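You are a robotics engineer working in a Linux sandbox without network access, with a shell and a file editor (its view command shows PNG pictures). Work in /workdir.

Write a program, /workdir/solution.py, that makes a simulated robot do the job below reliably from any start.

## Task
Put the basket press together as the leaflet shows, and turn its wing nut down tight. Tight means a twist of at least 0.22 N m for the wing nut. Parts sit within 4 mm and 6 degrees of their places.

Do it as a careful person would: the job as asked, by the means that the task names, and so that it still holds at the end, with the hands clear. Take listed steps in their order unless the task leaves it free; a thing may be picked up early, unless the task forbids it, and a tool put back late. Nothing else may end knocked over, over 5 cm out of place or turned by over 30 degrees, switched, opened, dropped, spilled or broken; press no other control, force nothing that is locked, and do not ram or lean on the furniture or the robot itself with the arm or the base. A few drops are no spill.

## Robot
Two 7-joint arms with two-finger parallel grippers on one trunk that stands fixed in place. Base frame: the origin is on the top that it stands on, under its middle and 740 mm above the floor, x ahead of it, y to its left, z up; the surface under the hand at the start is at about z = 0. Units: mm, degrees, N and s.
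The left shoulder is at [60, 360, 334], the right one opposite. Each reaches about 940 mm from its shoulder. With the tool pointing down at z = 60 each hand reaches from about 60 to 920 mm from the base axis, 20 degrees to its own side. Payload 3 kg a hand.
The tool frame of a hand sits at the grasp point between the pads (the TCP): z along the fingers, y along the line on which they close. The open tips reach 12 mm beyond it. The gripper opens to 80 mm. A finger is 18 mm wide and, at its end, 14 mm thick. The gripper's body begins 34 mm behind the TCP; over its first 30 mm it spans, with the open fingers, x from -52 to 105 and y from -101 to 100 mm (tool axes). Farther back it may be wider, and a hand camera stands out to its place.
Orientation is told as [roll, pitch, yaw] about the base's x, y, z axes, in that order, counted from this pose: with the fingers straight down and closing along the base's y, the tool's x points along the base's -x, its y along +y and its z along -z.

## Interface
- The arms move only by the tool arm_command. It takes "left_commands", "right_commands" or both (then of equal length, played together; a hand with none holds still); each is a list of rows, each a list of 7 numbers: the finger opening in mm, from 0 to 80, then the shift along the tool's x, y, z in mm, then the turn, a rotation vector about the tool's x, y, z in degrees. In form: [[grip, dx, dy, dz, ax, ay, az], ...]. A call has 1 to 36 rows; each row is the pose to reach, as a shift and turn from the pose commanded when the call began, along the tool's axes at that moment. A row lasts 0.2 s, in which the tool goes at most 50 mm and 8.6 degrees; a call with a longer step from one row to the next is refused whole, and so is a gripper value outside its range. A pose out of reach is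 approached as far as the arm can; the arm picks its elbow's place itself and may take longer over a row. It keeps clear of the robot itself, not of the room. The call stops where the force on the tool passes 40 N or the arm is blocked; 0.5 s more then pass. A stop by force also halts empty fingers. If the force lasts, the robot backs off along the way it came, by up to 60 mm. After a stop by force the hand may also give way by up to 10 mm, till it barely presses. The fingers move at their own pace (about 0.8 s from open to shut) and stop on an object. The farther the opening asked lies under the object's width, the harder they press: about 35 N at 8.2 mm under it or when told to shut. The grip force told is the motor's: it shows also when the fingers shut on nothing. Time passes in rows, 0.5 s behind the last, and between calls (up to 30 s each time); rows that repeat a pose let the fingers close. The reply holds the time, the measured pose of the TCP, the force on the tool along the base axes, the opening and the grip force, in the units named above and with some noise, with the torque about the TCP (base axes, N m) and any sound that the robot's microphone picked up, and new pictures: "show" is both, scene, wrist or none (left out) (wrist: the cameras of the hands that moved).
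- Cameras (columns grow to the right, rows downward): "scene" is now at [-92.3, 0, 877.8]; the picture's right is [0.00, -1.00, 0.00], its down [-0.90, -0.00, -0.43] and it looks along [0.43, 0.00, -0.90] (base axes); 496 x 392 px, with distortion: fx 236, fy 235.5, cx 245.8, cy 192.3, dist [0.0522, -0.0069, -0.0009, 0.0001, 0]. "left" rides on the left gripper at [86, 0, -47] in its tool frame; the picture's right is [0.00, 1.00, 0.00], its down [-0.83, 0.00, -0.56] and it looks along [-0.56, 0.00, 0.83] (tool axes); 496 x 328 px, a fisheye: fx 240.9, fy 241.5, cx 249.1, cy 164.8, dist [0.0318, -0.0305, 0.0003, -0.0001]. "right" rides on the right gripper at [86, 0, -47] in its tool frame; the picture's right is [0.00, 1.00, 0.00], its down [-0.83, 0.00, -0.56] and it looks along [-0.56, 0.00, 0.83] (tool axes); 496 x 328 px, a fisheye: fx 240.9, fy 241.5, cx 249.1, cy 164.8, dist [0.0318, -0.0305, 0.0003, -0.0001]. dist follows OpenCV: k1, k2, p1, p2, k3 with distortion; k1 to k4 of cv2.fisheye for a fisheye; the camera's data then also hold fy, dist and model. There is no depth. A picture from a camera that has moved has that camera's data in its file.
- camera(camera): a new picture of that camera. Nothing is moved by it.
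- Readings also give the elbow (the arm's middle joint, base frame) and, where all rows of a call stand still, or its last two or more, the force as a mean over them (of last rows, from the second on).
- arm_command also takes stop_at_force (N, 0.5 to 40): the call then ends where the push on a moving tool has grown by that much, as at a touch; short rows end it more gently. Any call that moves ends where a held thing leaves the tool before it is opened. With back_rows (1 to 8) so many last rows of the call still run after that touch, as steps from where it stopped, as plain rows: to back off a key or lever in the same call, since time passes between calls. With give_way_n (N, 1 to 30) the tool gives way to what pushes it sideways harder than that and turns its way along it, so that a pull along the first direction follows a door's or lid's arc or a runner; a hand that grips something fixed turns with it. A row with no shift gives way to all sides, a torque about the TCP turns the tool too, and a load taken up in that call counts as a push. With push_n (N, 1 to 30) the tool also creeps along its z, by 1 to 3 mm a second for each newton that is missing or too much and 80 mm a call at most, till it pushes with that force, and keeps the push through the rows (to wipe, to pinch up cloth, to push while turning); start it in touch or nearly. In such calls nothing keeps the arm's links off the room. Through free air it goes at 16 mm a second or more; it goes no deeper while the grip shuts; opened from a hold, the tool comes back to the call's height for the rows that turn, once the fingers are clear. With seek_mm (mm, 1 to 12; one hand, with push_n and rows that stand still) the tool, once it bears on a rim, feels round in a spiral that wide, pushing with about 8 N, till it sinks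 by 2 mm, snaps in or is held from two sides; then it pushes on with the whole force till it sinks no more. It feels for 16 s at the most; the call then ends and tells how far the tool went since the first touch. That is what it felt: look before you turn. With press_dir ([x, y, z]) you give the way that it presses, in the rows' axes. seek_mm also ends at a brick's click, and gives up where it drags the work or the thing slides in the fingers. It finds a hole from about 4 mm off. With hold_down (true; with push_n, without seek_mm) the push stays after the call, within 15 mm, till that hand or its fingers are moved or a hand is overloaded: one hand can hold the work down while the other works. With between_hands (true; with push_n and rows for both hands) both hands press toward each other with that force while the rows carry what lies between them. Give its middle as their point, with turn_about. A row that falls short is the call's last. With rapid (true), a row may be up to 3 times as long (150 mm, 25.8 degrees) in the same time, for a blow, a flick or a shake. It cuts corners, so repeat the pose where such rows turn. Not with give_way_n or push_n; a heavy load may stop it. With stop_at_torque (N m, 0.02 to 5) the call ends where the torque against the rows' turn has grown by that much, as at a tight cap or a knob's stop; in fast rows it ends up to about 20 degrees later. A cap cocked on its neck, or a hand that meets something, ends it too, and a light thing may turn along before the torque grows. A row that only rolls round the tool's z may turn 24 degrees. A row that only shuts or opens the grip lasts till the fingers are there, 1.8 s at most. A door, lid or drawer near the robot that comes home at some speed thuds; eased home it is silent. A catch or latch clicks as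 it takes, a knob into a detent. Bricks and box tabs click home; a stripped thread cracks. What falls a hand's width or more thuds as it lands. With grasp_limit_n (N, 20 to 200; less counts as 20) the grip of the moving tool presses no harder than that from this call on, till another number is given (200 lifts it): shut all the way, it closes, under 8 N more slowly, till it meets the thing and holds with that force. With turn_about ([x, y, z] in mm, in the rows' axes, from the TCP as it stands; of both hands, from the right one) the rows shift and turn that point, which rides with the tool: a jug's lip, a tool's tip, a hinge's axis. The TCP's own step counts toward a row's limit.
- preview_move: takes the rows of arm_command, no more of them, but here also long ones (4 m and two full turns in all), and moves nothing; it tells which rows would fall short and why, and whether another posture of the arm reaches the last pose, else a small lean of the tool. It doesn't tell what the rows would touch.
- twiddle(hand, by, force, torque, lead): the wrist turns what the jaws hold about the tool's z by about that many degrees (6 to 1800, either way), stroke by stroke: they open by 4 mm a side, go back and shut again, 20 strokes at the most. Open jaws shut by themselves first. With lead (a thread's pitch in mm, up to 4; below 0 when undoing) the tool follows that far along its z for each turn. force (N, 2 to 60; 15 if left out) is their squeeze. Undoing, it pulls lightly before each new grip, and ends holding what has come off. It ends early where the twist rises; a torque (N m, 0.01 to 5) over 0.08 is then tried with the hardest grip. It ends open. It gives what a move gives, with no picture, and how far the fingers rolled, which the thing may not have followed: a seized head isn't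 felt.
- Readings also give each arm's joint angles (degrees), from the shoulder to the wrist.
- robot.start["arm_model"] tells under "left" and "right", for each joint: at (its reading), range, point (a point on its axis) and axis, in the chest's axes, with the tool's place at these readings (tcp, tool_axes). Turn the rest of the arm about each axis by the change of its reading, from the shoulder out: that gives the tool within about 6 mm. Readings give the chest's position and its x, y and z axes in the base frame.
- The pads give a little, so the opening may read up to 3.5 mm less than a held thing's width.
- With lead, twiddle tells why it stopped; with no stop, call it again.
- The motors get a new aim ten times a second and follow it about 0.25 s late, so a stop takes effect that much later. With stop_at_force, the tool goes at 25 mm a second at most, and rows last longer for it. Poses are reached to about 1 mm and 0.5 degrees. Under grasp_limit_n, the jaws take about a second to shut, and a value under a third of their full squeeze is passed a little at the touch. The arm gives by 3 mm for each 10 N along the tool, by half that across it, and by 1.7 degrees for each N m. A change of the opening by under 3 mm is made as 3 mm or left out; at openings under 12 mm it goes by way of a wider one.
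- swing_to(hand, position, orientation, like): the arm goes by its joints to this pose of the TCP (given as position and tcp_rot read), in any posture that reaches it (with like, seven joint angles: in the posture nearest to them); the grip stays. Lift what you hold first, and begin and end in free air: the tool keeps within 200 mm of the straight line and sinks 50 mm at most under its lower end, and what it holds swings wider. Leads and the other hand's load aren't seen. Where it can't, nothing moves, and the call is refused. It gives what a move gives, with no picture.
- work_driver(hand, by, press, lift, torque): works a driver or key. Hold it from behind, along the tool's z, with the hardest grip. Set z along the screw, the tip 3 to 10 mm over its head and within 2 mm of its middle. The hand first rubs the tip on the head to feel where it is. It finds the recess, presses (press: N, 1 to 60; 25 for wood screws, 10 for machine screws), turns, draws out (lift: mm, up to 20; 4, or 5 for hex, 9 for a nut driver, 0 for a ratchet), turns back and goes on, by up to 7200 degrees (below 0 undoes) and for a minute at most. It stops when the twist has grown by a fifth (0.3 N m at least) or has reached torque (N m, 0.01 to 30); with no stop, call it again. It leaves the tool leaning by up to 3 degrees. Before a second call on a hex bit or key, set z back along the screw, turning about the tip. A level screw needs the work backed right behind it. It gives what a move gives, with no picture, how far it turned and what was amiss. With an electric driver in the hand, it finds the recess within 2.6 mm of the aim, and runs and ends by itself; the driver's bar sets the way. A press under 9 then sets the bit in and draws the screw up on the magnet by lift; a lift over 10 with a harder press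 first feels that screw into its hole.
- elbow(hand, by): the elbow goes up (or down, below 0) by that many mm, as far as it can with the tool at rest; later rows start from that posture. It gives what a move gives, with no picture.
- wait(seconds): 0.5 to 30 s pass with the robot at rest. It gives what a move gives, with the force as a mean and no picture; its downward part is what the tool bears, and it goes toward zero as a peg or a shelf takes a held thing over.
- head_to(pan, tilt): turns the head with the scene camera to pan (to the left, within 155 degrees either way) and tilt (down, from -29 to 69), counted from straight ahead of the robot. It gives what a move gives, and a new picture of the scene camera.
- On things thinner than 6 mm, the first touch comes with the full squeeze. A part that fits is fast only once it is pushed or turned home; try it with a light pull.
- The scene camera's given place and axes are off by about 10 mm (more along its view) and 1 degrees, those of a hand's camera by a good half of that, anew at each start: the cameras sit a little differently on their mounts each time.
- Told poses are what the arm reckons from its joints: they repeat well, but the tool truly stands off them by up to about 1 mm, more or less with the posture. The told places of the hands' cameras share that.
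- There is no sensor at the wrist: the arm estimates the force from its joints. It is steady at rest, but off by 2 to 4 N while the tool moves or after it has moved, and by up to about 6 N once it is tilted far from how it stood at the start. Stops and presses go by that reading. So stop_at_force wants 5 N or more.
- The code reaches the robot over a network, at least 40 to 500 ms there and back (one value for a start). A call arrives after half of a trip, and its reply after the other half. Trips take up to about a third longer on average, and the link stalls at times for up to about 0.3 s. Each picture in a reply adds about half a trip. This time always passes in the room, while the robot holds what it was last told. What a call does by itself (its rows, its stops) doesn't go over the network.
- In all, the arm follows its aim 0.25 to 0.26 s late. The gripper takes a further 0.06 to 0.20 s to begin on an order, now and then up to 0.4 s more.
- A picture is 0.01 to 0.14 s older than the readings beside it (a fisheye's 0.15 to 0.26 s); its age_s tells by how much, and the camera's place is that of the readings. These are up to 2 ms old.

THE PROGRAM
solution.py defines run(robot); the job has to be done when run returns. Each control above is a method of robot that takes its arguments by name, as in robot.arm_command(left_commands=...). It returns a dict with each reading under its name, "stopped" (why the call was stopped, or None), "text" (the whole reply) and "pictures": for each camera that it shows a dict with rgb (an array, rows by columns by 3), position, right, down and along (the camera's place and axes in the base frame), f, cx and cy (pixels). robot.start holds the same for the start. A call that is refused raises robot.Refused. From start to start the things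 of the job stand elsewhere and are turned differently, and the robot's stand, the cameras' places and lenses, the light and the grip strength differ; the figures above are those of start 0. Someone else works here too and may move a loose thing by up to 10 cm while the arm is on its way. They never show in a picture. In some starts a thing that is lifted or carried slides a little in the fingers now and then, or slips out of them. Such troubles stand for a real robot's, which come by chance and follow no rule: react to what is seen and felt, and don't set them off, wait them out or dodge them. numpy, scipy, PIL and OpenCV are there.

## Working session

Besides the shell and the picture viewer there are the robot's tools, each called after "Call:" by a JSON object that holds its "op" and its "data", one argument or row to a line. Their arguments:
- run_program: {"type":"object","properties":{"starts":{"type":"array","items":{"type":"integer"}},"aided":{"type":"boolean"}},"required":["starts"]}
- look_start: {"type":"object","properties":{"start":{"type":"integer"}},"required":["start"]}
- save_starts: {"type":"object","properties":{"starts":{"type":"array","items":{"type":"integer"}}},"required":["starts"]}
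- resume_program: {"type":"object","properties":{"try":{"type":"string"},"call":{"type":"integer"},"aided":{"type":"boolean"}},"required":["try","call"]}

Start 0 reads:
clock: 0.0
left_position: [649.6, 218.4, 330.8]
left_tcp_rot: [0.0, 0.0, 0.1]
left_force: [0.0, 0.0, 0.0]
left_ft_torque: [0.0, 0.0, 0.0]
left_gripper_width: 80.1
left_grasp_force: 0.0
left_joint angles: [9.4, 10.2, 4.4, 105.7, -0.8, 64.2, 14.2]
left_elbow: [193.9, 331.0, 630.9]
right_position: [489.3, -276.0, 328.1]
right_tcp_rot: [0.0, 0.0, 0.0]
right_force: [0.0, 0.0, 0.0]
right_ft_torque: [0.0, 0.0, 0.0]
right_gripper_width: 80.1
right_grasp_force: 0.1
right_joint angles: [5.7, -18.8, 5.1, 139.3, 1.9, 59.4, 9.6]
right_elbow: [36.0, -355.1, 660.1]
chest position: [-0.0, -0.1, 333.9]
chest axes: [[1.0, 0.0004, 0.0], [-0.0004, 1.0, 0.0], [0.0, 0.0, 1.0]]
head pan, tilt: [0.1, 64.6]
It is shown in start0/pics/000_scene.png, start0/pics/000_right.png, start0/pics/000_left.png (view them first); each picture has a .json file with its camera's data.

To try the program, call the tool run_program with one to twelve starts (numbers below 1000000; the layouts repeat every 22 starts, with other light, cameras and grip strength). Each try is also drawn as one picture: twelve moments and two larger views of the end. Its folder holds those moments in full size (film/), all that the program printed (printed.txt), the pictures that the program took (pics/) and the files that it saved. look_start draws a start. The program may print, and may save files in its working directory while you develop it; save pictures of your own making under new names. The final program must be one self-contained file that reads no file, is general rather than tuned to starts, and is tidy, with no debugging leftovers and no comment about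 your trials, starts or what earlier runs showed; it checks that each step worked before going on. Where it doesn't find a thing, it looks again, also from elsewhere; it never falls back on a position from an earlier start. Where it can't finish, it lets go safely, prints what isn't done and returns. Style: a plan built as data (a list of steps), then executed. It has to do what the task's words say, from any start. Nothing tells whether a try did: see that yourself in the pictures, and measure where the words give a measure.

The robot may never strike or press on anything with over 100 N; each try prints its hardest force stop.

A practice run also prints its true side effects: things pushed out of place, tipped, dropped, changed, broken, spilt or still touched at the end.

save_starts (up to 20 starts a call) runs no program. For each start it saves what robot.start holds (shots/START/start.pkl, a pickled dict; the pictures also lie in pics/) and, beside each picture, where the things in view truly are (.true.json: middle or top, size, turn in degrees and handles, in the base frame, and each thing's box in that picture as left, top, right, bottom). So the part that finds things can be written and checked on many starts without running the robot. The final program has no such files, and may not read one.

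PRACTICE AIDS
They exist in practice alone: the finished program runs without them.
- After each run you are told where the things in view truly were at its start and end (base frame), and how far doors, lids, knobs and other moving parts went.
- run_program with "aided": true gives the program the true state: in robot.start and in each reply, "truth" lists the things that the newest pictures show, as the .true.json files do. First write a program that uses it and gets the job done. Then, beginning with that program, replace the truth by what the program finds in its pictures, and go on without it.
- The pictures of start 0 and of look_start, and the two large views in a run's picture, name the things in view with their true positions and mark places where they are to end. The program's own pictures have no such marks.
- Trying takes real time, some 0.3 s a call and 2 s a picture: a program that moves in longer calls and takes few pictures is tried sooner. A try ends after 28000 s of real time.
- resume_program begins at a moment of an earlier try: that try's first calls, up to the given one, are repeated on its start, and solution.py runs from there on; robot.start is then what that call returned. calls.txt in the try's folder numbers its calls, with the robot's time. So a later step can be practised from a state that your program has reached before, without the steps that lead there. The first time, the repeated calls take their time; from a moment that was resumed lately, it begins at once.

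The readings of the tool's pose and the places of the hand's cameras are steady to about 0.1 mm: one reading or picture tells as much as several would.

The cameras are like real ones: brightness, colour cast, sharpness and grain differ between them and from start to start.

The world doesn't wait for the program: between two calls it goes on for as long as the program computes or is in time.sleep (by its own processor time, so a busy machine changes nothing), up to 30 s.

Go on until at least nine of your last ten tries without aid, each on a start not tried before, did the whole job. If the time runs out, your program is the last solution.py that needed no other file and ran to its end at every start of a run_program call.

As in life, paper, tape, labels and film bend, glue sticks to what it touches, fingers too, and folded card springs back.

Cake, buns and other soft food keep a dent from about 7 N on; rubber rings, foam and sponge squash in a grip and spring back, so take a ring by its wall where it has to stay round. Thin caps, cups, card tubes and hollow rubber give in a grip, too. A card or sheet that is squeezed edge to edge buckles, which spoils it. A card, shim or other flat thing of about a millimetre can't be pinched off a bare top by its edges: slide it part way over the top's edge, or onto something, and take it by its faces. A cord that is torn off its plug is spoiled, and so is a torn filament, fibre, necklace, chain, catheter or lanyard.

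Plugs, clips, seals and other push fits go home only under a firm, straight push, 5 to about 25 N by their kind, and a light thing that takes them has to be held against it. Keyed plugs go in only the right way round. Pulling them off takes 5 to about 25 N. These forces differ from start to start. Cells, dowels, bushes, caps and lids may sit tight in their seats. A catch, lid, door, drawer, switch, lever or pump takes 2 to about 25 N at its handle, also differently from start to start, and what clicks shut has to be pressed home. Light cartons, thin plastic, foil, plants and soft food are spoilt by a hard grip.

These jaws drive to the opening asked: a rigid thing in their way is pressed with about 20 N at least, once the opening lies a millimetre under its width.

```bash
cd /workdir; ls -laR . | head -50; cat start0/pics/*.json; nproc; python3 -V
```

```text
.:
total 16
drwxr-xr-x  4 agent agent 4096 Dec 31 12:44 .
drwxr-xr-x 22 root  root  4096 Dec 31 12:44 ..
drwxr-xr-x  2 agent agent 4096 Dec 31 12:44 pics
drwxr-xr-x  3 agent agent 4096 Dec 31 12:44 start0

./pics:
total 8
drwxr-xr-x 2 agent agent 4096 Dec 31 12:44 .
drwxr-xr-x 4 agent agent 4096 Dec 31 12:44 ..

./start0:
total 12
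drwxr-xr-x 3 agent agent 4096 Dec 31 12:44 .
drwxr-xr-x 4 agent agent 4096 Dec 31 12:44 ..
drwxr-xr-x 2 agent agent 4096 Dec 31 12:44 pics

./start0/pics:
total 760
drwxr-xr-x 2 agent agent   4096 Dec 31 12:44 .
drwxr-xr-x 3 agent agent   4096 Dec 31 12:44 ..
-rw-r--r-- 1 agent agent    269 Jan  1  1970 000_left.json
-rw-r--r-- 1 agent agent 237626 Jan  1  1970 000_left.png
-rw-r--r-- 1 agent agent    269 Jan  1  1970 000_right.json
-rw-r--r-- 1 agent agent 208258 Jan  1  1970 000_right.png
-rw-r--r-- 1 agent agent    269 Jan  1  1970 000_scene.json
-rw-r--r-- 1 agent agent 304327 Jan  1  1970 000_scene.png
{"position": [563.1, 218.6, 377.5], "right": [-0.0012, 1.0, 0.0009], "down": [0.8274, 0.0005, 0.5616], "along": [0.5616, 0.0014, -0.8274], "f": 240.9, "cx": 249.1, "cy": 164.8, "fy": 241.5, "dist": [0.0318, -0.0305, 0.0003, -0.0001], "model": "fisheye", "age_s": 0.216}{"position": [405.2, -276.0, 375.6], "right": [0.0009, 1.0, 0.0017], "down": [0.8274, -0.0018, 0.5616], "along": [0.5616, 0.001, -0.8274], "f": 240.9, "cx": 249.1, "cy": 164.8, "fy": 241.5, "dist": [0.0318, -0.0305, 0.0003, -0.0001], "model": "fisheye", "age_s": 0.174}{"position": [-92.3, 0.0, 877.8], "right": [0.0015, -1.0, 0.0], "down": [-0.9032, -0.0014, -0.4293], "along": [0.4293, 0.0007, -0.9032], "f": 236.0, "cx": 245.8, "cy": 192.3, "fy": 235.5, "dist": [0.0522, -0.0069, -0.0009, 0.0001, 0], "model": "radial", "age_s": 0.029}2
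Python 3.13.15
```

View /workdir/start0/pics/000_scene.png

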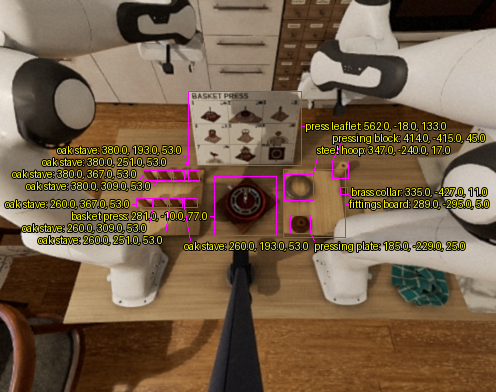

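View /workdir/start0/pics/000_right.png

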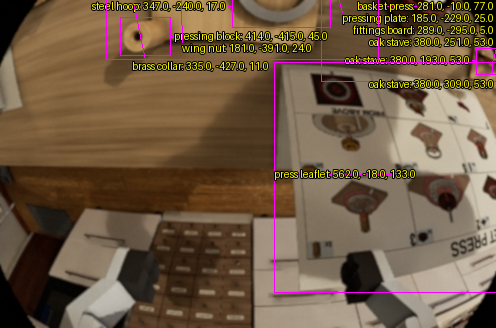

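View /workdir/start0/pics/000_left.png

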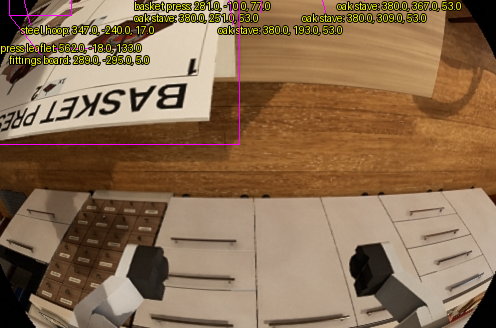

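Call:
{"op": "save_starts", "data": {
  "starts": [0,1,2,3,4,5,6,7,8,9,10,11]
}}

```text
shots/0: start.pkl, pics/000_scene.true.json, pics/000_right.true.json, pics/000_left.true.json
shots/1: start.pkl, pics/000_scene.true.json, pics/000_right.true.json, pics/000_left.true.json
shots/2: start.pkl, pics/000_scene.true.json, pics/000_right.true.json, pics/000_left.true.json
shots/3: start.pkl, pics/000_scene.true.json, pics/000_right.true.json, pics/000_left.true.json
shots/4: start.pkl, pics/000_scene.true.json, pics/000_right.true.json, pics/000_left.true.json
shots/5: start.pkl, pics/000_scene.true.json, pics/000_right.true.json, pics/000_left.true.json
shots/6: start.pkl, pics/000_scene.true.json, pics/000_right.true.json, pics/000_left.true.json
shots/7: start.pkl, pics/000_scene.true.json, pics/000_right.true.json, pics/000_left.true.json
shots/8: start.pkl, pics/000_scene.true.json, pics/000_right.true.json, pics/000_left.true.json
shots/9: start.pkl, pics/000_scene.true.json, pics/000_right.true.json, pics/000_left.true.json
shots/10: start.pkl, pics/000_scene.true.json, pics/000_right.true.json, pics/000_left.true.json
shots/11: start.pkl, pics/000_scene.true.json, pics/000_right.true.json, pics/000_left.true.json
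```

```bash
cd /workdir; ls -R shots | head -40; cat shots/0/pics/*scene*.true.json
```

```text
shots:
0
1
10
11
2
3
4
5
6
7
8
9

shots/0:
pics
start.pkl

shots/0/pics:
000_left.json
000_left.png
000_left.true.json
000_right.json
000_right.png
000_right.true.json
000_scene.json
000_scene.png
000_scene.true.json

shots/1:
pics
start.pkl

shots/1/pics:
000_left.json
000_left.png
000_left.true.json
000_right.json
000_right.png
000_right.true.json
{"time_s": 0.0, "things": [{"name": "basket press", "centre": [281.0, -10.0, 77.0], "size": [190.0, 191.0, 154.0], "yaw": 134.0, "tilt": 0, "foot_top_z": [0.0, 154.0], "box": [214, 176, 276, 235]}, {"name": "oak stave", "centre": [380.0, 367.0, 53.0], "size": [28.0, 9.0, 85.0], "yaw": -90.0, "tilt": 0, "foot_top_z": [10.0, 95.0], "box": [143, 170, 157, 180]}, {"name": "oak stave", "centre": [380.0, 309.0, 53.0], "size": [28.0, 9.0, 85.0], "yaw": -90.0, "tilt": 0, "foot_top_z": [10.0, 95.0], "box": [157, 170, 171, 180]}, {"name": "oak stave", "centre": [380.0, 251.0, 53.0], "size": [28.0, 9.0, 85.0], "yaw": -90.0, "tilt": 0, "foot_top_z": [10.0, 95.0], "box": [173, 170, 184, 180]}, {"name": "oak stave", "centre": [380.0, 193.0, 53.0], "size": [28.0, 9.0, 85.0], "yaw": -90.0, "tilt": 0, "foot_top_z": [10.0, 95.0], "box": [188, 170, 199, 180]}, {"name": "oak stave", "centre": [260.0, 367.0, 53.0], "size": [28.0, 9.0, 85.0], "yaw": -90.0, "tilt": 0, "foot_top_z": [10.0, 95.0], "box": [136, 198, 152, 207]}, {"name": "oak stave", "centre": [260.0, 309.0, 53.0], "size": [28.0, 9.0, 85.0], "yaw": -90.0, "tilt": 0, "foot_top_z": [10.0, 95.0], "box": [153, 198, 167, 207]}, {"name": "oak stave", "centre": [260.0, 251.0, 53.0], "size": [28.0, 9.0, 85.0], "yaw": -90.0, "tilt": 0, "foot_top_z": [10.0, 95.0], "box": [169, 198, 182, 207]}, {"name":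 "oak stave", "centre": [260.0, 193.0, 53.0], "size": [28.0, 9.0, 85.0], "yaw": -90.0, "tilt": 0, "foot_top_z": [10.0, 95.0], "box": [184, 198, 197, 207]}, {"name": "pressing plate", "centre": [185.0, -229.0, 25.0], "size": [72.0, 72.0, 30.0], "yaw": 25.0, "tilt": 0, "foot_top_z": [10.0, 40.0], "box": [290, 215, 310, 233]}, {"name": "steel hoop", "centre": [347.0, -240.0, 17.0], "size": [118.0, 118.0, 14.0], "yaw": 12.0, "tilt": 0, "foot_top_z": [10.0, 24.0], "box": [284, 174, 313, 200]}, {"name": "pressing block", "centre": [414.0, -415.0, 45.0], "size": [38.0, 38.0, 70.0], "yaw": 100.0, "tilt": 0, "foot_top_z": [10.0, 80.0], "box": [332, 161, 348, 178]}, {"name": "brass collar", "centre": [335.0, -427.0, 11.0], "size": [32.0, 32.0, 10.0], "yaw": -177.0, "tilt": 25, "foot_top_z": [-1.0, 23.0], "box": [340, 187, 347, 194]}, {"name": "wing nut", "centre": [181.0, -391.0, 24.0], "size": [58.0, 24.0, 27.0], "yaw": -78.0, "tilt": 0, "foot_top_z": [10.0, 37.0]}, {"name": "press leaflet", "centre": [562.0, -18.0, 133.0], "size": [420.0, 193.0, 265.0], "yaw": -89.0, "tilt": 0, "foot_top_z": [0.0, 265.0], "box": [188, 91, 301, 165]}, {"name": "fittings board", "centre": [289.0, -295.0, 5.0], "size": [240.0, 290.0, 10.0], "yaw": -94.0, "tilt": 0, "foot_top_z": [0.0, 10.0], "box": [283, 169, 345, 237]}]}
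```

```bash
cd /workdir; cat > /tmp/a.py <<'E'
import json,pickle,glob
for s in range(12):
    print('---',s)
    seen={}
    for c in ['scene','left','right']:
        for t in json.load(open(f'shots/{s}/pics/000_{c}.true.json'))['things']:
            seen[(t['name'],tuple(t['centre']))]=t
    for t in seen.values():
        print(t['name'],t['centre'],t['size'],t['yaw'],t['tilt'],t['foot_top_z'],{k:v for k,v in t.items() if k not in('name','centre','size','yaw','tilt','foot_top_z','box')})
d=pickle.load(open('shots/0/start.pkl','rb'))
for k,v in d.items():
    if k!='pictures': print(k,v)
print({k:(v if k!='rgb' else v.shape) for k,v in d['pictures']['left'].items()})
E
python3 /tmp/a.py
```

```text
--- 0
basket press [281.0, -10.0, 77.0] [190.0, 191.0, 154.0] 134.0 0 [0.0, 154.0] {}
oak stave [380.0, 367.0, 53.0] [28.0, 9.0, 85.0] -90.0 0 [10.0, 95.0] {}
oak stave [380.0, 309.0, 53.0] [28.0, 9.0, 85.0] -90.0 0 [10.0, 95.0] {}
oak stave [380.0, 251.0, 53.0] [28.0, 9.0, 85.0] -90.0 0 [10.0, 95.0] {}
oak stave [380.0, 193.0, 53.0] [28.0, 9.0, 85.0] -90.0 0 [10.0, 95.0] {}
oak stave [260.0, 367.0, 53.0] [28.0, 9.0, 85.0] -90.0 0 [10.0, 95.0] {}
oak stave [260.0, 309.0, 53.0] [28.0, 9.0, 85.0] -90.0 0 [10.0, 95.0] {}
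oak stave [260.0, 251.0, 53.0] [28.0, 9.0, 85.0] -90.0 0 [10.0, 95.0] {}
oak stave [260.0, 193.0, 53.0] [28.0, 9.0, 85.0] -90.0 0 [10.0, 95.0] {}
pressing plate [185.0, -229.0, 25.0] [72.0, 72.0, 30.0] 25.0 0 [10.0, 40.0] {}
steel hoop [347.0, -240.0, 17.0] [118.0, 118.0, 14.0] 12.0 0 [10.0, 24.0] {}
pressing block [414.0, -415.0, 45.0] [38.0, 38.0, 70.0] 100.0 0 [10.0, 80.0] {}
brass collar [335.0, -427.0, 11.0] [32.0, 32.0, 10.0] -177.0 25 [-1.0, 23.0] {}
wing nut [181.0, -391.0, 24.0] [58.0, 24.0, 27.0] -78.0 0 [10.0, 37.0] {}
press leaflet [562.0, -18.0, 133.0] [420.0, 193.0, 265.0] -89.0 0 [0.0, 265.0] {}
fittings board [289.0, -295.0, 5.0] [240.0, 290.0, 10.0] -94.0 0 [0.0, 10.0] {}
--- 1
basket press [255.0, -76.0, 77.0] [190.0, 191.0, 154.0] -174.0 0 [0.0, 154.0] {}
oak stave [435.0, 266.0, 53.0] [28.0, 9.0, 85.0] -91.0 0 [10.0, 95.0] {}
oak stave [434.0, 208.0, 53.0] [28.0, 9.0, 85.0] -91.0 0 [10.0, 95.0] {}
oak stave [433.0, 150.0, 53.0] [28.0, 9.0, 85.0] -91.0 0 [10.0, 95.0] {}
oak stave [432.0, 92.0, 53.0] [28.0, 9.0, 85.0] -91.0 0 [10.0, 95.0] {}
oak stave [315.0, 268.0, 53.0] [28.0, 9.0, 85.0] -91.0 0 [10.0, 95.0] {}
oak stave [314.0, 210.0, 53.0] [28.0, 9.0, 85.0] -91.0 0 [10.0, 95.0] {}
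oak stave [313.0, 152.0, 53.0] [28.0, 9.0, 85.0] -91.0 0 [10.0, 95.0] {}
oak stave [312.0, 94.0, 53.0] [28.0, 9.0, 85.0] -91.0 0 [10.0, 95.0] {}
pressing plate [237.0, -346.0, 25.0] [72.0, 72.0, 30.0] 92.0 0 [10.0, 40.0] {}
steel hoop [402.0, -289.0, 16.0] [118.0, 118.0, 14.0] 78.0 9 [-2.0, 34.0] {}
pressing block [534.0, -457.0, 18.0] [38.0, 38.0, 70.0] 96.0 90 [-8.0, 45.0] {}
brass collar [311.0, -426.0, 15.0] [32.0, 32.0, 10.0] 57.0 0 [10.0, 20.0] {}
wing nut [194.0, -449.0, 24.0] [58.0, 24.0, 27.0] -126.0 0 [10.0, 37.0] {}
press leaflet [606.0, -118.0, 133.0] [420.0, 193.0, 265.0] -89.0 0 [0.0, 265.0] {}
fittings board [335.0, -419.0, 5.0] [240.0, 290.0, 10.0] -87.0 0 [0.0, 10.0] {}
--- 2
basket press [231.0, 47.0, 77.0] [190.0, 191.0, 154.0] -151.0 0 [0.0, 154.0] {}
oak stave [429.0, 435.0, 53.0] [28.0, 9.0, 85.0] -89.0 0 [10.0, 95.0] {}
oak stave [431.0, 377.0, 53.0] [28.0, 9.0, 85.0] -89.0 0 [10.0, 95.0] {}
oak stave [432.0, 319.0, 53.0] [28.0, 9.0, 85.0] -89.0 0 [10.0, 95.0] {}
oak stave [434.0, 261.0, 53.0] [28.0, 9.0, 85.0] -89.0 0 [10.0, 95.0] {}
oak stave [309.0, 432.0, 53.0] [28.0, 9.0, 85.0] -89.0 0 [10.0, 95.0] {}
oak stave [311.0, 374.0, 53.0] [28.0, 9.0, 85.0] -89.0 0 [10.0, 95.0] {}
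oak stave [312.0, 316.0, 53.0] [28.0, 9.0, 85.0] -89.0 0 [10.0, 95.0] {}
oak stave [314.0, 258.0, 53.0] [28.0, 9.0, 85.0] -89.0 0 [10.0, 95.0] {}
pressing plate [177.0, -156.0, 21.0] [72.0, 72.0, 30.0] 67.0 11 [-2.0, 45.0] {}
steel hoop [366.0, -188.0, 17.0] [118.0, 118.0, 14.0] -180.0 0 [10.0, 24.0] {}
pressing block [531.0, -244.0, 18.0] [38.0, 38.0, 70.0] -90.0 90 [-8.0, 45.0] {}
brass collar [357.0, -378.0, 12.0] [32.0, 32.0, 10.0] 179.0 29 [0.0, 25.0] {}
wing nut [244.0, -365.0, 24.0] [58.0, 24.0, 27.0] 96.0 0 [10.0, 37.0] {}
stave board [342.0, 346.0, 12.0] [240.0, 290.0, 24.0] -89.0 0 [0.0, 24.0] {}
press leaflet [606.0, 55.0, 133.0] [420.0, 193.0, 265.0] -90.0 0 [0.0, 265.0] {}
--- 3
basket press [262.0, -131.0, 77.0] [190.0, 191.0, 154.0] -94.0 0 [0.0, 154.0] {}
oak stave [432.0, 283.0, 53.0] [28.0, 9.0, 85.0] -92.0 0 [10.0, 95.0] {}
oak stave [431.0, 225.0, 53.0] [28.0, 9.0, 85.0] -92.0 0 [10.0, 95.0] {}
oak stave [429.0, 167.0, 53.0] [28.0, 9.0, 85.0] -92.0 0 [10.0, 95.0] {}
oak stave [428.0, 109.0, 53.0] [28.0, 9.0, 85.0] -92.0 0 [10.0, 95.0] {}
oak stave [312.0, 286.0, 53.0] [28.0, 9.0, 85.0] -92.0 0 [10.0, 95.0] {}
oak stave [311.0, 228.0, 53.0] [28.0, 9.0, 85.0] -92.0 0 [10.0, 95.0] {}
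oak stave [309.0, 170.0, 53.0] [28.0, 9.0, 85.0] -92.0 0 [10.0, 95.0] {}
oak stave [308.0, 113.0, 53.0] [28.0, 9.0, 85.0] -92.0 0 [10.0, 95.0] {}
pressing plate [240.0, -397.0, 25.0] [72.0, 72.0, 30.0] -17.0 0 [10.0, 40.0] {}
steel hoop [400.0, -329.0, 17.0] [118.0, 118.0, 14.0] 68.0 0 [10.0, 24.0] {}
pressing block [455.0, -499.0, 45.0] [38.0, 38.0, 70.0] 148.0 0 [10.0, 80.0] {}
brass collar [389.0, -449.0, 15.0] [32.0, 32.0, 10.0] 74.0 0 [10.0, 20.0] {}
wing nut [167.0, -496.0, 14.0] [58.0, 24.0, 27.0] 129.0 0 [0.0, 27.0] {}
press leaflet [606.0, -112.0, 133.0] [420.0, 193.0, 265.0] -90.0 0 [0.0, 265.0] {}
fittings board [340.0, -400.0, 5.0] [240.0, 290.0, 10.0] -90.0 0 [0.0, 10.0] {}
--- 4
basket press [261.0, -22.0, 77.0] [190.0, 191.0, 154.0] -109.0 0 [0.0, 154.0] {}
oak stave [429.0, 350.0, 53.0] [28.0, 9.0, 85.0] -91.0 0 [10.0, 95.0] {}
oak stave [428.0, 292.0, 53.0] [28.0, 9.0, 85.0] -91.0 0 [10.0, 95.0] {}
oak stave [428.0, 234.0, 53.0] [28.0, 9.0, 85.0] -91.0 0 [10.0, 95.0] {}
oak stave [427.0, 176.0, 53.0] [28.0, 9.0, 85.0] -91.0 0 [10.0, 95.0] {}
oak stave [309.0, 351.0, 53.0] [28.0, 9.0, 85.0] -91.0 0 [10.0, 95.0] {}
oak stave [308.0, 293.0, 53.0] [28.0, 9.0, 85.0] -91.0 0 [10.0, 95.0] {}
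oak stave [308.0, 235.0, 53.0] [28.0, 9.0, 85.0] -91.0 0 [10.0, 95.0] {}
oak stave [307.0, 177.0, 53.0] [28.0, 9.0, 85.0] -91.0 0 [10.0, 95.0] {}
pressing plate [192.0, -264.0, 25.0] [72.0, 72.0, 30.0] -22.0 0 [10.0, 40.0] {}
steel hoop [345.0, -252.0, 17.0] [118.0, 118.0, 14.0] 32.0 0 [10.0, 24.0] {}
pressing block [526.0, -410.0, 18.0] [38.0, 38.0, 70.0] -100.0 90 [-8.0, 45.0] {}
brass collar [394.0, -419.0, 11.0] [32.0, 32.0, 10.0] 128.0 23 [-2.0, 24.0] {}
wing nut [236.0, -397.0, 24.0] [58.0, 24.0, 27.0] -148.0 0 [10.0, 37.0] {}
press leaflet [612.0, -26.0, 133.0] [420.0, 193.0, 265.0] -92.0 0 [0.0, 265.0] {}
fittings board [318.0, -293.0, 5.0] [240.0, 290.0, 10.0] -86.0 0 [0.0, 10.0] {}
--- 5
basket press [323.0, 9.0, 77.0] [190.0, 191.0, 154.0] 118.0 0 [0.0, 154.0] {}
oak stave [433.0, 377.0, 53.0] [28.0, 9.0, 85.0] -88.0 0 [10.0, 95.0] {}
oak stave [435.0, 319.0, 53.0] [28.0, 9.0, 85.0] -88.0 0 [10.0, 95.0] {}
oak stave [438.0, 261.0, 53.0] [28.0, 9.0, 85.0] -88.0 0 [10.0, 95.0] {}
oak stave [440.0, 203.0, 53.0] [28.0, 9.0, 85.0] -88.0 0 [10.0, 95.0] {}
oak stave [313.0, 373.0, 53.0] [28.0, 9.0, 85.0] -88.0 0 [10.0, 95.0] {}
oak stave [315.0, 315.0, 53.0] [28.0, 9.0, 85.0] -88.0 0 [10.0, 95.0] {}
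oak stave [318.0, 257.0, 53.0] [28.0, 9.0, 85.0] -88.0 0 [10.0, 95.0] {}
oak stave [320.0, 199.0, 53.0] [28.0, 9.0, 85.0] -88.0 0 [10.0, 95.0] {}
pressing plate [250.0, -409.0, 25.0] [72.0, 72.0, 30.0] 5.0 0 [10.0, 40.0] {}
steel hoop [411.0, -227.0, 17.0] [118.0, 118.0, 14.0] 123.0 0 [10.0, 24.0] {}
pressing block [465.0, -404.0, 45.0] [38.0, 38.0, 70.0] 147.0 0 [10.0, 80.0] {}
brass collar [393.0, -366.0, 15.0] [32.0, 32.0, 10.0] 104.0 0 [10.0, 20.0] {}
wing nut [163.0, -225.0, 14.0] [58.0, 24.0, 27.0] -151.0 0 [0.0, 27.0] {}
press leaflet [616.0, 8.0, 133.0] [420.0, 193.0, 265.0] -90.0 0 [0.0, 265.0] {}
fittings board [332.0, -304.0, 5.0] [240.0, 290.0, 10.0] -93.0 0 [0.0, 10.0] {}
--- 6
basket press [376.0, 31.0, 77.0] [190.0, 191.0, 154.0] -101.0 0 [0.0, 154.0] {}
oak stave [430.0, 367.0, 53.0] [28.0, 9.0, 85.0] -90.0 0 [10.0, 95.0] {}
oak stave [430.0, 309.0, 53.0] [28.0, 9.0, 85.0] -90.0 0 [10.0, 95.0] {}
oak stave [430.0, 251.0, 53.0] [28.0, 9.0, 85.0] -90.0 0 [10.0, 95.0] {}
oak stave [430.0, 193.0, 53.0] [28.0, 9.0, 85.0] -90.0 0 [10.0, 95.0] {}
oak stave [310.0, 367.0, 53.0] [28.0, 9.0, 85.0] -90.0 0 [10.0, 95.0] {}
oak stave [310.0, 309.0, 53.0] [28.0, 9.0, 85.0] -90.0 0 [10.0, 95.0] {}
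oak stave [310.0, 251.0, 53.0] [28.0, 9.0, 85.0] -90.0 0 [10.0, 95.0] {}
oak stave [310.0, 193.0, 53.0] [28.0, 9.0, 85.0] -90.0 0 [10.0, 95.0] {}
pressing plate [230.0, -162.0, 22.0] [72.0, 72.0, 30.0] -114.0 11 [-2.0, 46.0] {}
steel hoop [412.0, -250.0, 17.0] [118.0, 118.0, 14.0] -90.0 0 [10.0, 24.0] {}
pressing block [367.0, -401.0, 45.0] [38.0, 38.0, 70.0] -153.0 0 [10.0, 80.0] {}
brass collar [312.0, -322.0, 15.0] [32.0, 32.0, 10.0] -54.0 0 [10.0, 20.0] {}
wing nut [217.0, -311.0, 24.0] [58.0, 24.0, 27.0] -146.0 0 [10.0, 37.0] {}
press leaflet [610.0, 6.0, 133.0] [420.0, 193.0, 265.0] -92.0 0 [0.0, 265.0] {}
stave board [340.0, 280.0, 12.0] [240.0, 290.0, 24.0] -90.0 0 [0.0, 24.0] {}
--- 7
basket press [317.0, -92.0, 77.0] [190.0, 191.0, 154.0] -160.0 0 [0.0, 154.0] {}
oak stave [429.0, 259.0, 53.0] [28.0, 9.0, 85.0] -90.0 0 [10.0, 95.0] {}
oak stave [429.0, 201.0, 53.0] [28.0, 9.0, 85.0] -90.0 0 [10.0, 95.0] {}
oak stave [429.0, 143.0, 53.0] [28.0, 9.0, 85.0] -90.0 0 [10.0, 95.0] {}
oak stave [429.0, 85.0, 53.0] [28.0, 9.0, 85.0] -90.0 0 [10.0, 95.0] {}
oak stave [309.0, 259.0, 53.0] [28.0, 9.0, 85.0] -90.0 0 [10.0, 95.0] {}
oak stave [309.0, 201.0, 53.0] [28.0, 9.0, 85.0] -90.0 0 [10.0, 95.0] {}
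oak stave [309.0, 143.0, 53.0] [28.0, 9.0, 85.0] -90.0 0 [10.0, 95.0] {}
oak stave [309.0, 85.0, 53.0] [28.0, 9.0, 85.0] -90.0 0 [10.0, 95.0] {}
pressing plate [239.0, -305.0, 25.0] [72.0, 72.0, 30.0] 87.0 0 [10.0, 40.0] {}
steel hoop [411.0, -385.0, 17.0] [118.0, 118.0, 14.0] 122.0 0 [10.0, 24.0] {}
pressing block [516.0, -554.0, 19.0] [38.0, 38.0, 70.0] 38.0 90 [-5.0, 43.0] {}
brass collar [361.0, -512.0, 15.0] [32.0, 32.0, 10.0] 21.0 0 [10.0, 20.0] {}
wing nut [181.0, -435.0, 18.0] [58.0, 24.0, 27.0] -154.0 27 [-9.0, 44.0] {}
fittings board [340.0, -400.0, 5.0] [240.0, 290.0, 10.0] -90.0 0 [0.0, 10.0] {}
press leaflet [607.0, -113.0, 133.0] [420.0, 193.0, 265.0] -91.0 0 [0.0, 265.0] {}
--- 8
basket press [308.0, -10.0, 77.0] [190.0, 191.0, 154.0] -22.0 0 [0.0, 154.0] {}
oak stave [441.0, 361.0, 53.0] [28.0, 9.0, 85.0] -91.0 0 [10.0, 95.0] {}
oak stave [440.0, 303.0, 53.0] [28.0, 9.0, 85.0] -91.0 0 [10.0, 95.0] {}
oak stave [439.0, 245.0, 53.0] [28.0, 9.0, 85.0] -91.0 0 [10.0, 95.0] {}
oak stave [439.0, 187.0, 53.0] [28.0, 9.0, 85.0] -91.0 0 [10.0, 95.0] {}
oak stave [321.0, 362.0, 53.0] [28.0, 9.0, 85.0] -91.0 0 [10.0, 95.0] {}
oak stave [320.0, 304.0, 53.0] [28.0, 9.0, 85.0] -91.0 0 [10.0, 95.0] {}
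oak stave [319.0, 246.0, 53.0] [28.0, 9.0, 85.0] -91.0 0 [10.0, 95.0] {}
oak stave [319.0, 188.0, 53.0] [28.0, 9.0, 85.0] -91.0 0 [10.0, 95.0] {}
pressing plate [240.0, -274.0, 25.0] [72.0, 72.0, 30.0] 3.0 0 [10.0, 40.0] {}
steel hoop [396.0, -237.0, 17.0] [118.0, 118.0, 14.0] -19.0 0 [10.0, 24.0] {}
pressing block [434.0, -357.0, 45.0] [38.0, 38.0, 70.0] -166.0 0 [10.0, 80.0] {}
brass collar [370.0, -365.0, 15.0] [32.0, 32.0, 10.0] 72.0 0 [10.0, 20.0] {}
wing nut [162.0, -203.0, 14.0] [58.0, 24.0, 27.0] 97.0 0 [0.0, 27.0] {}
press leaflet [614.0, -17.0, 133.0] [420.0, 193.0, 265.0] -90.0 0 [0.0, 265.0] {}
fittings board [351.0, -300.0, 5.0] [240.0, 290.0, 10.0] -90.0 0 [0.0, 10.0] {}
--- 9
basket press [310.0, 3.0, 77.0] [190.0, 191.0, 154.0] 172.0 0 [0.0, 154.0] {}
oak stave [430.0, 367.0, 53.0] [28.0, 9.0, 85.0] -90.0 0 [10.0, 95.0] {}
oak stave [430.0, 309.0, 53.0] [28.0, 9.0, 85.0] -90.0 0 [10.0, 95.0] {}
oak stave [430.0, 251.0, 53.0] [28.0, 9.0, 85.0] -90.0 0 [10.0, 95.0] {}
oak stave [430.0, 193.0, 53.0] [28.0, 9.0, 85.0] -90.0 0 [10.0, 95.0] {}
oak stave [310.0, 367.0, 53.0] [28.0, 9.0, 85.0] -90.0 0 [10.0, 95.0] {}
oak stave [310.0, 309.0, 53.0] [28.0, 9.0, 85.0] -90.0 0 [10.0, 95.0] {}
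oak stave [310.0, 251.0, 53.0] [28.0, 9.0, 85.0] -90.0 0 [10.0, 95.0] {}
oak stave [310.0, 193.0, 53.0] [28.0, 9.0, 85.0] -90.0 0 [10.0, 95.0] {}
pressing plate [160.0, -191.0, 20.0] [72.0, 72.0, 30.0] -138.0 9 [-2.0, 43.0] {}
steel hoop [394.0, -203.0, 17.0] [118.0, 118.0, 14.0] -144.0 0 [10.0, 24.0] {}
pressing block [417.0, -464.0, 18.0] [38.0, 38.0, 70.0] 0.0 90 [-5.0, 42.0] {}
brass collar [359.0, -369.0, 15.0] [32.0, 32.0, 10.0] -87.0 0 [10.0, 20.0] {}
wing nut [177.0, -328.0, 14.0] [58.0, 24.0, 27.0] -120.0 0 [0.0, 27.0] {}
press leaflet [614.0, -22.0, 133.0] [420.0, 193.0, 265.0] -90.0 0 [0.0, 265.0] {}
stave board [340.0, 280.0, 12.0] [240.0, 290.0, 24.0] -90.0 0 [0.0, 24.0] {}
--- 10
basket press [280.0, 7.0, 77.0] [190.0, 191.0, 154.0] -85.0 0 [0.0, 154.0] {}
oak stave [439.0, 383.0, 53.0] [28.0, 9.0, 85.0] -94.0 0 [10.0, 95.0] {}
oak stave [435.0, 325.0, 53.0] [28.0, 9.0, 85.0] -94.0 0 [10.0, 95.0] {}
oak stave [431.0, 267.0, 53.0] [28.0, 9.0, 85.0] -94.0 0 [10.0, 95.0] {}
oak stave [428.0, 209.0, 53.0] [28.0, 9.0, 85.0] -94.0 0 [10.0, 95.0] {}
oak stave [319.0, 391.0, 53.0] [28.0, 9.0, 85.0] -94.0 0 [10.0, 95.0] {}
oak stave [315.0, 333.0, 53.0] [28.0, 9.0, 85.0] -94.0 0 [10.0, 95.0] {}
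oak stave [312.0, 275.0, 53.0] [28.0, 9.0, 85.0] -94.0 0 [10.0, 95.0] {}
oak stave [308.0, 217.0, 53.0] [28.0, 9.0, 85.0] -94.0 0 [10.0, 95.0] {}
pressing plate [155.0, -227.0, 20.0] [72.0, 72.0, 30.0] 26.0 9 [-2.0, 43.0] {}
steel hoop [312.0, -186.0, 17.0] [118.0, 118.0, 14.0] 99.0 0 [10.0, 24.0] {}
pressing block [458.0, -404.0, 45.0] [38.0, 38.0, 70.0] 15.0 0 [10.0, 80.0] {}
brass collar [445.0, -206.0, 15.0] [32.0, 32.0, 10.0] 157.0 0 [10.0, 20.0] {}
wing nut [195.0, -311.0, 24.0] [58.0, 24.0, 27.0] 6.0 0 [10.0, 37.0] {}
press leaflet [613.0, 5.0, 133.0] [420.0, 193.0, 265.0] -91.0 0 [0.0, 265.0] {}
stave board [343.0, 302.0, 12.0] [240.0, 290.0, 24.0] -94.0 0 [0.0, 24.0] {}
--- 11
basket press [227.0, 23.0, 77.0] [190.0, 191.0, 154.0] -97.0 0 [0.0, 154.0] {}
oak stave [430.0, 367.0, 53.0] [28.0, 9.0, 85.0] -90.0 0 [10.0, 95.0] {}
oak stave [430.0, 309.0, 53.0] [28.0, 9.0, 85.0] -90.0 0 [10.0, 95.0] {}
oak stave [430.0, 251.0, 53.0] [28.0, 9.0, 85.0] -90.0 0 [10.0, 95.0] {}
oak stave [430.0, 193.0, 53.0] [28.0, 9.0, 85.0] -90.0 0 [10.0, 95.0] {}
oak stave [310.0, 367.0, 53.0] [28.0, 9.0, 85.0] -90.0 0 [10.0, 95.0] {}
oak stave [310.0, 309.0, 53.0] [28.0, 9.0, 85.0] -90.0 0 [10.0, 95.0] {}
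oak stave [310.0, 251.0, 53.0] [28.0, 9.0, 85.0] -90.0 0 [10.0, 95.0] {}
oak stave [310.0, 193.0, 53.0] [28.0, 9.0, 85.0] -90.0 0 [10.0, 95.0] {}
pressing plate [193.0, -278.0, 23.0] [72.0, 72.0, 30.0] 114.0 14 [-3.0, 49.0] {}
steel hoop [408.0, -217.0, 17.0] [118.0, 118.0, 14.0] -83.0 0 [10.0, 24.0] {}
pressing block [481.0, -376.0, 45.0] [38.0, 38.0, 70.0] 136.0 0 [10.0, 80.0] {}
brass collar [354.0, -318.0, 15.0] [32.0, 32.0, 10.0] 116.0 0 [10.0, 20.0] {}
wing nut [159.0, -183.0, 14.0] [58.0, 24.0, 27.0] 23.0 0 [0.0, 27.0] {}
press leaflet [610.0, -10.0, 133.0] [420.0, 193.0, 265.0] -90.0 0 [0.0, 265.0] {}
stave board [340.0, 280.0, 12.0] [240.0, 290.0, 24.0] -90.0 0 [0.0, 24.0] {}
stopped None
text clock: 0.0
left_position: [649.6, 218.4, 330.8]
left_tcp_rot: [0.0, 0.0, 0.1]
left_force: [0.0, 0.0, 0.0]
left_ft_torque: [0.0, 0.0, 0.0]
left_gripper_width: 80.1
left_grasp_force: 0.0
left_joint angles: [9.4, 10.2, 4.4, 105.7, -0.8, 64.2, 14.2]
left_elbow: [193.9, 331.0, 630.9]
right_position: [489.3, -276.0, 328.1]
right_tcp_rot: [0.0, 0.0, 0.0]
right_force: [0.0, 0.0, 0.0]
right_ft_torque: [0.0, 0.0, 0.0]
right_gripper_width: 80.1
right_grasp_force: 0.1
right_joint angles: [5.7, -18.8, 5.1, 139.3, 1.9, 59.4, 9.6]
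right_elbow: [36.0, -355.1, 660.1]
chest position: [-0.0, -0.1, 333.9]
chest axes: [[1.0, 0.0004, 0.0], [-0.0004, 1.0, 0.0], [0.0, 0.0, 1.0]]
head pan, tilt: [0.1, 64.6]
clock 0.0
left_position [649.6, 218.4, 330.8]
left_tcp_rot [0.0, 0.0, 0.1]
left_force [0.0, 0.0, 0.0]
left_ft_torque [0.0, 0.0, 0.0]
left_gripper_width 80.1
left_grasp_force 0.0
left_joint angles [9.4, 10.2, 4.4, 105.7, -0.8, 64.2, 14.2]
left_elbow [193.9, 331.0, 630.9]
right_position [489.3, -276.0, 328.1]
right_tcp_rot [0.0, 0.0, 0.0]
right_force [0.0, 0.0, 0.0]
right_ft_torque [0.0, 0.0, 0.0]
right_gripper_width 80.1
right_grasp_force 0.1
right_joint angles [5.7, -18.8, 5.1, 139.3, 1.9, 59.4, 9.6]
right_elbow [36.0, -355.1, 660.1]
chest position [-0.0, -0.1, 333.9]
chest axes [[1.0, 0.0004, 0.0], [-0.0004, 1.0, 0.0], [0.0, 0.0, 1.0]]
head pan, tilt [0.1, 64.6]
arm_model {'left': {'at': [9.41, 10.17, 4.39, 105.65, -0.84, 64.21, 14.17], 'range': [[-164.0, 164.0], [-99.0, 99.0], [-164.0, 164.0], [6.0, 174.0], [-164.0, 164.0], [-33.0, 179.0], [-209.0, 119.0]], 'point': [[60.0, 360.0, 0.0], [60.0, 360.0, 0.0], [115.1, 350.9, 311.1], [193.9, 331.4, 296.5], [564.3, 239.7, 203.7], [564.3, 239.7, 203.7], [649.7, 218.2, 96.7]], 'axis': [[0.0, 0.0, -1.0], [0.1634, 0.9866, 0.0], [-0.1742, 0.0289, -0.9843], [0.2372, 0.9714, -0.0135], [-0.8732, 0.2193, 0.4351], [0.2434, 0.9699, -0.0003], [0.0002, 0.0003, 1.0]], 'slides': [False, False, False, False, False, False, False], 'tcp': [649.7, 218.2, -3.3], 'tool_axes': [[-1.0, -0.0014, 0.0002], [-0.0014, 1.0, -0.0003], [-0.0002, -0.0003, -1.0]]}, 'right': {'at': [5.67, -18.78, 5.09, 139.34, 1.93, 59.39, 9.56], 'range': [[-164.0, 164.0], [-99.0, 99.0], [-164.0, 164.0], [6.0, 174.0], [-164.0, 164.0], [-33.0, 179.0], [-209.0, 119.0]], 'point': [[60.0, -360.0, 0.0], [60.0, -360.0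, 0.0], [-41.3, -370.0, 299.2], [35.4, -355.1, 325.7], [402.3, -290.8, 201.1], [402.3, -290.8, 201.1], [489.1, -276.2, 94.1]], 'axis': [[0.0, 0.0, 1.0], [-0.0988, 0.9951, 0.0], [-0.3204, -0.0318, 0.9467], [-0.182, 0.9829, -0.0286], [0.8488, 0.1423, -0.5091], [-0.1651, 0.9863, 0.0004], [0.0, 0.0004, -1.0]], 'slides': [False, False, False, False, False, False, False], 'tcp': [489.1, -276.2, -5.9], 'tool_axes': [[-1.0, 0.0009, 0.0], [0.0009, 1.0, 0.0004], [0.0, 0.0004, -1.0]]}}
{'position': array([563.1, 218.6, 377.5]), 'right': array([-1.2e-03,  1.0e+00,  9.0e-04]), 'down': array([8.274e-01, 5.000e-04, 5.616e-01]), 'along': array([ 0.5616,  0.0014, -0.8274]), 'f': 240.9, 'cx': 249.1, 'cy': 164.8, 'fy': 241.5, 'dist': array([ 0.0318, -0.0305,  0.0003, -0.0001]), 'model': 'fisheye', 'age_s': 0.216, 'rgb': (328, 496, 3)}
```

```bash
cd /workdir; cat > /tmp/b.py <<'E'
from PIL import Image
W=Image.new('RGB',(496*4,392*3))
for s in range(12):
    W.paste(Image.open(f'shots/{s}/pics/000_scene.png'),(496*(s%4),392*(s//4)))
W.save('/tmp/all.png')
E
python3 /tmp/b.py
```

```text
(no output)
```

View /tmp/all.png

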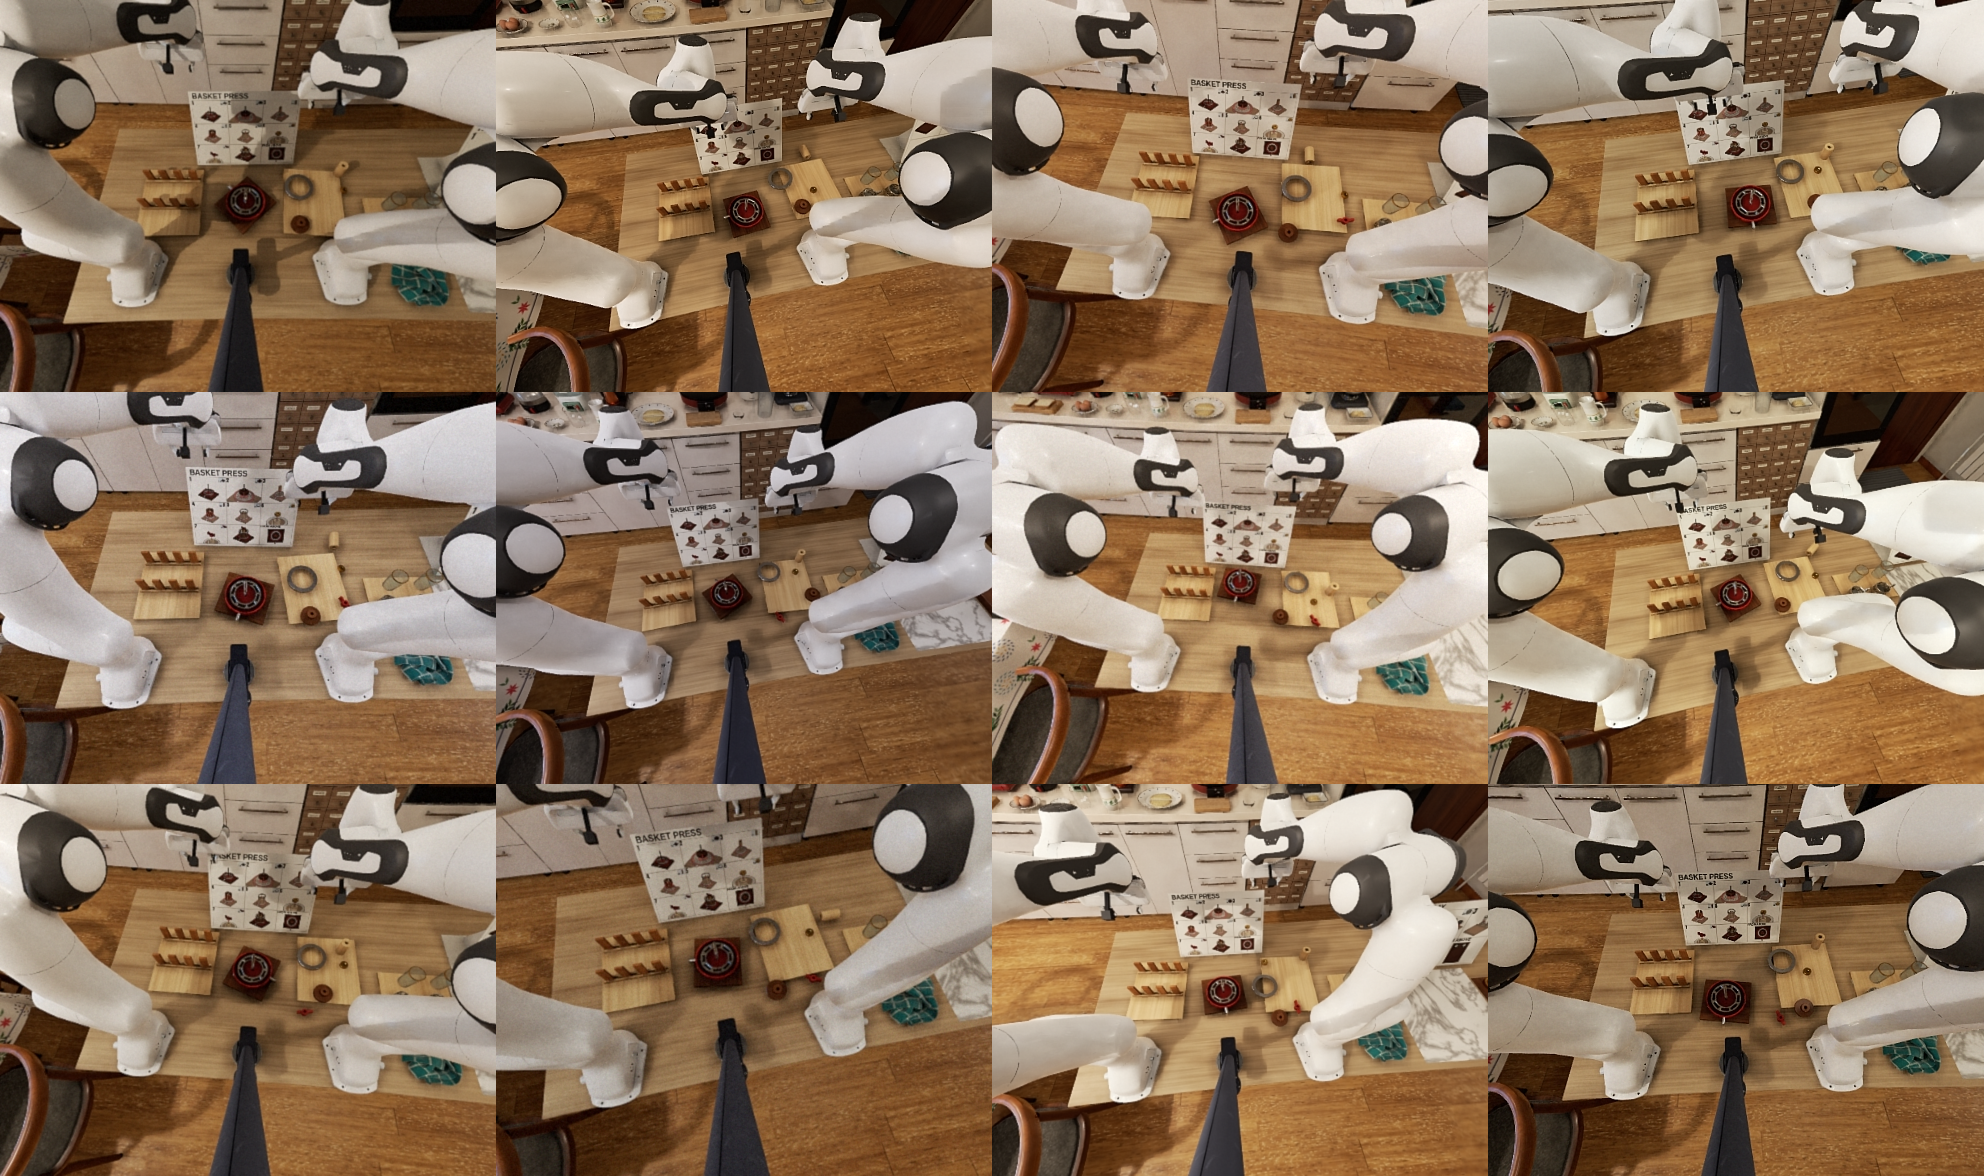

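Call:
{"op": "save_starts", "data": {
  "starts": [12,13,14,15,16,17,18,19,20,21,22,23,24,25,44,45]
}}

```text
shots/12: start.pkl, pics/000_scene.true.json, pics/000_right.true.json, pics/000_left.true.json
shots/13: start.pkl, pics/000_scene.true.json, pics/000_right.true.json, pics/000_left.true.json
shots/14: start.pkl, pics/000_scene.true.json, pics/000_right.true.json, pics/000_left.true.json
shots/15: start.pkl, pics/000_scene.true.json, pics/000_right.true.json, pics/000_left.true.json
shots/16: start.pkl, pics/000_scene.true.json, pics/000_right.true.json, pics/000_left.true.json
shots/17: start.pkl, pics/000_scene.true.json, pics/000_right.true.json, pics/000_left.true.json
shots/18: start.pkl, pics/000_scene.true.json, pics/000_right.true.json, pics/000_left.true.json
shots/19: start.pkl, pics/000_scene.true.json, pics/000_right.true.json, pics/000_left.true.json
shots/20: start.pkl, pics/000_scene.true.json, pics/000_right.true.json, pics/000_left.true.json
shots/21: start.pkl, pics/000_scene.true.json, pics/000_right.true.json, pics/000_left.true.json
shots/22: start.pkl, pics/000_scene.true.json, pics/000_right.true.json, pics/000_left.true.json
shots/23: start.pkl, pics/000_scene.true.json, pics/000_right.true.json, pics/000_left.true.json
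shots/24: start.pkl, pics/000_scene.true.json, pics/000_right.true.json, pics/000_left.true.json
shots/25: start.pkl, pics/000_scene.true.json, pics/000_right.true.json, pics/000_left.true.json
shots/44: start.pkl, pics/000_scene.true.json, pics/000_right.true.json, pics/000_left.true.json
shots/45: start.pkl, pics/000_scene.true.json, pics/000_right.true.json, pics/000_left.true.json
```

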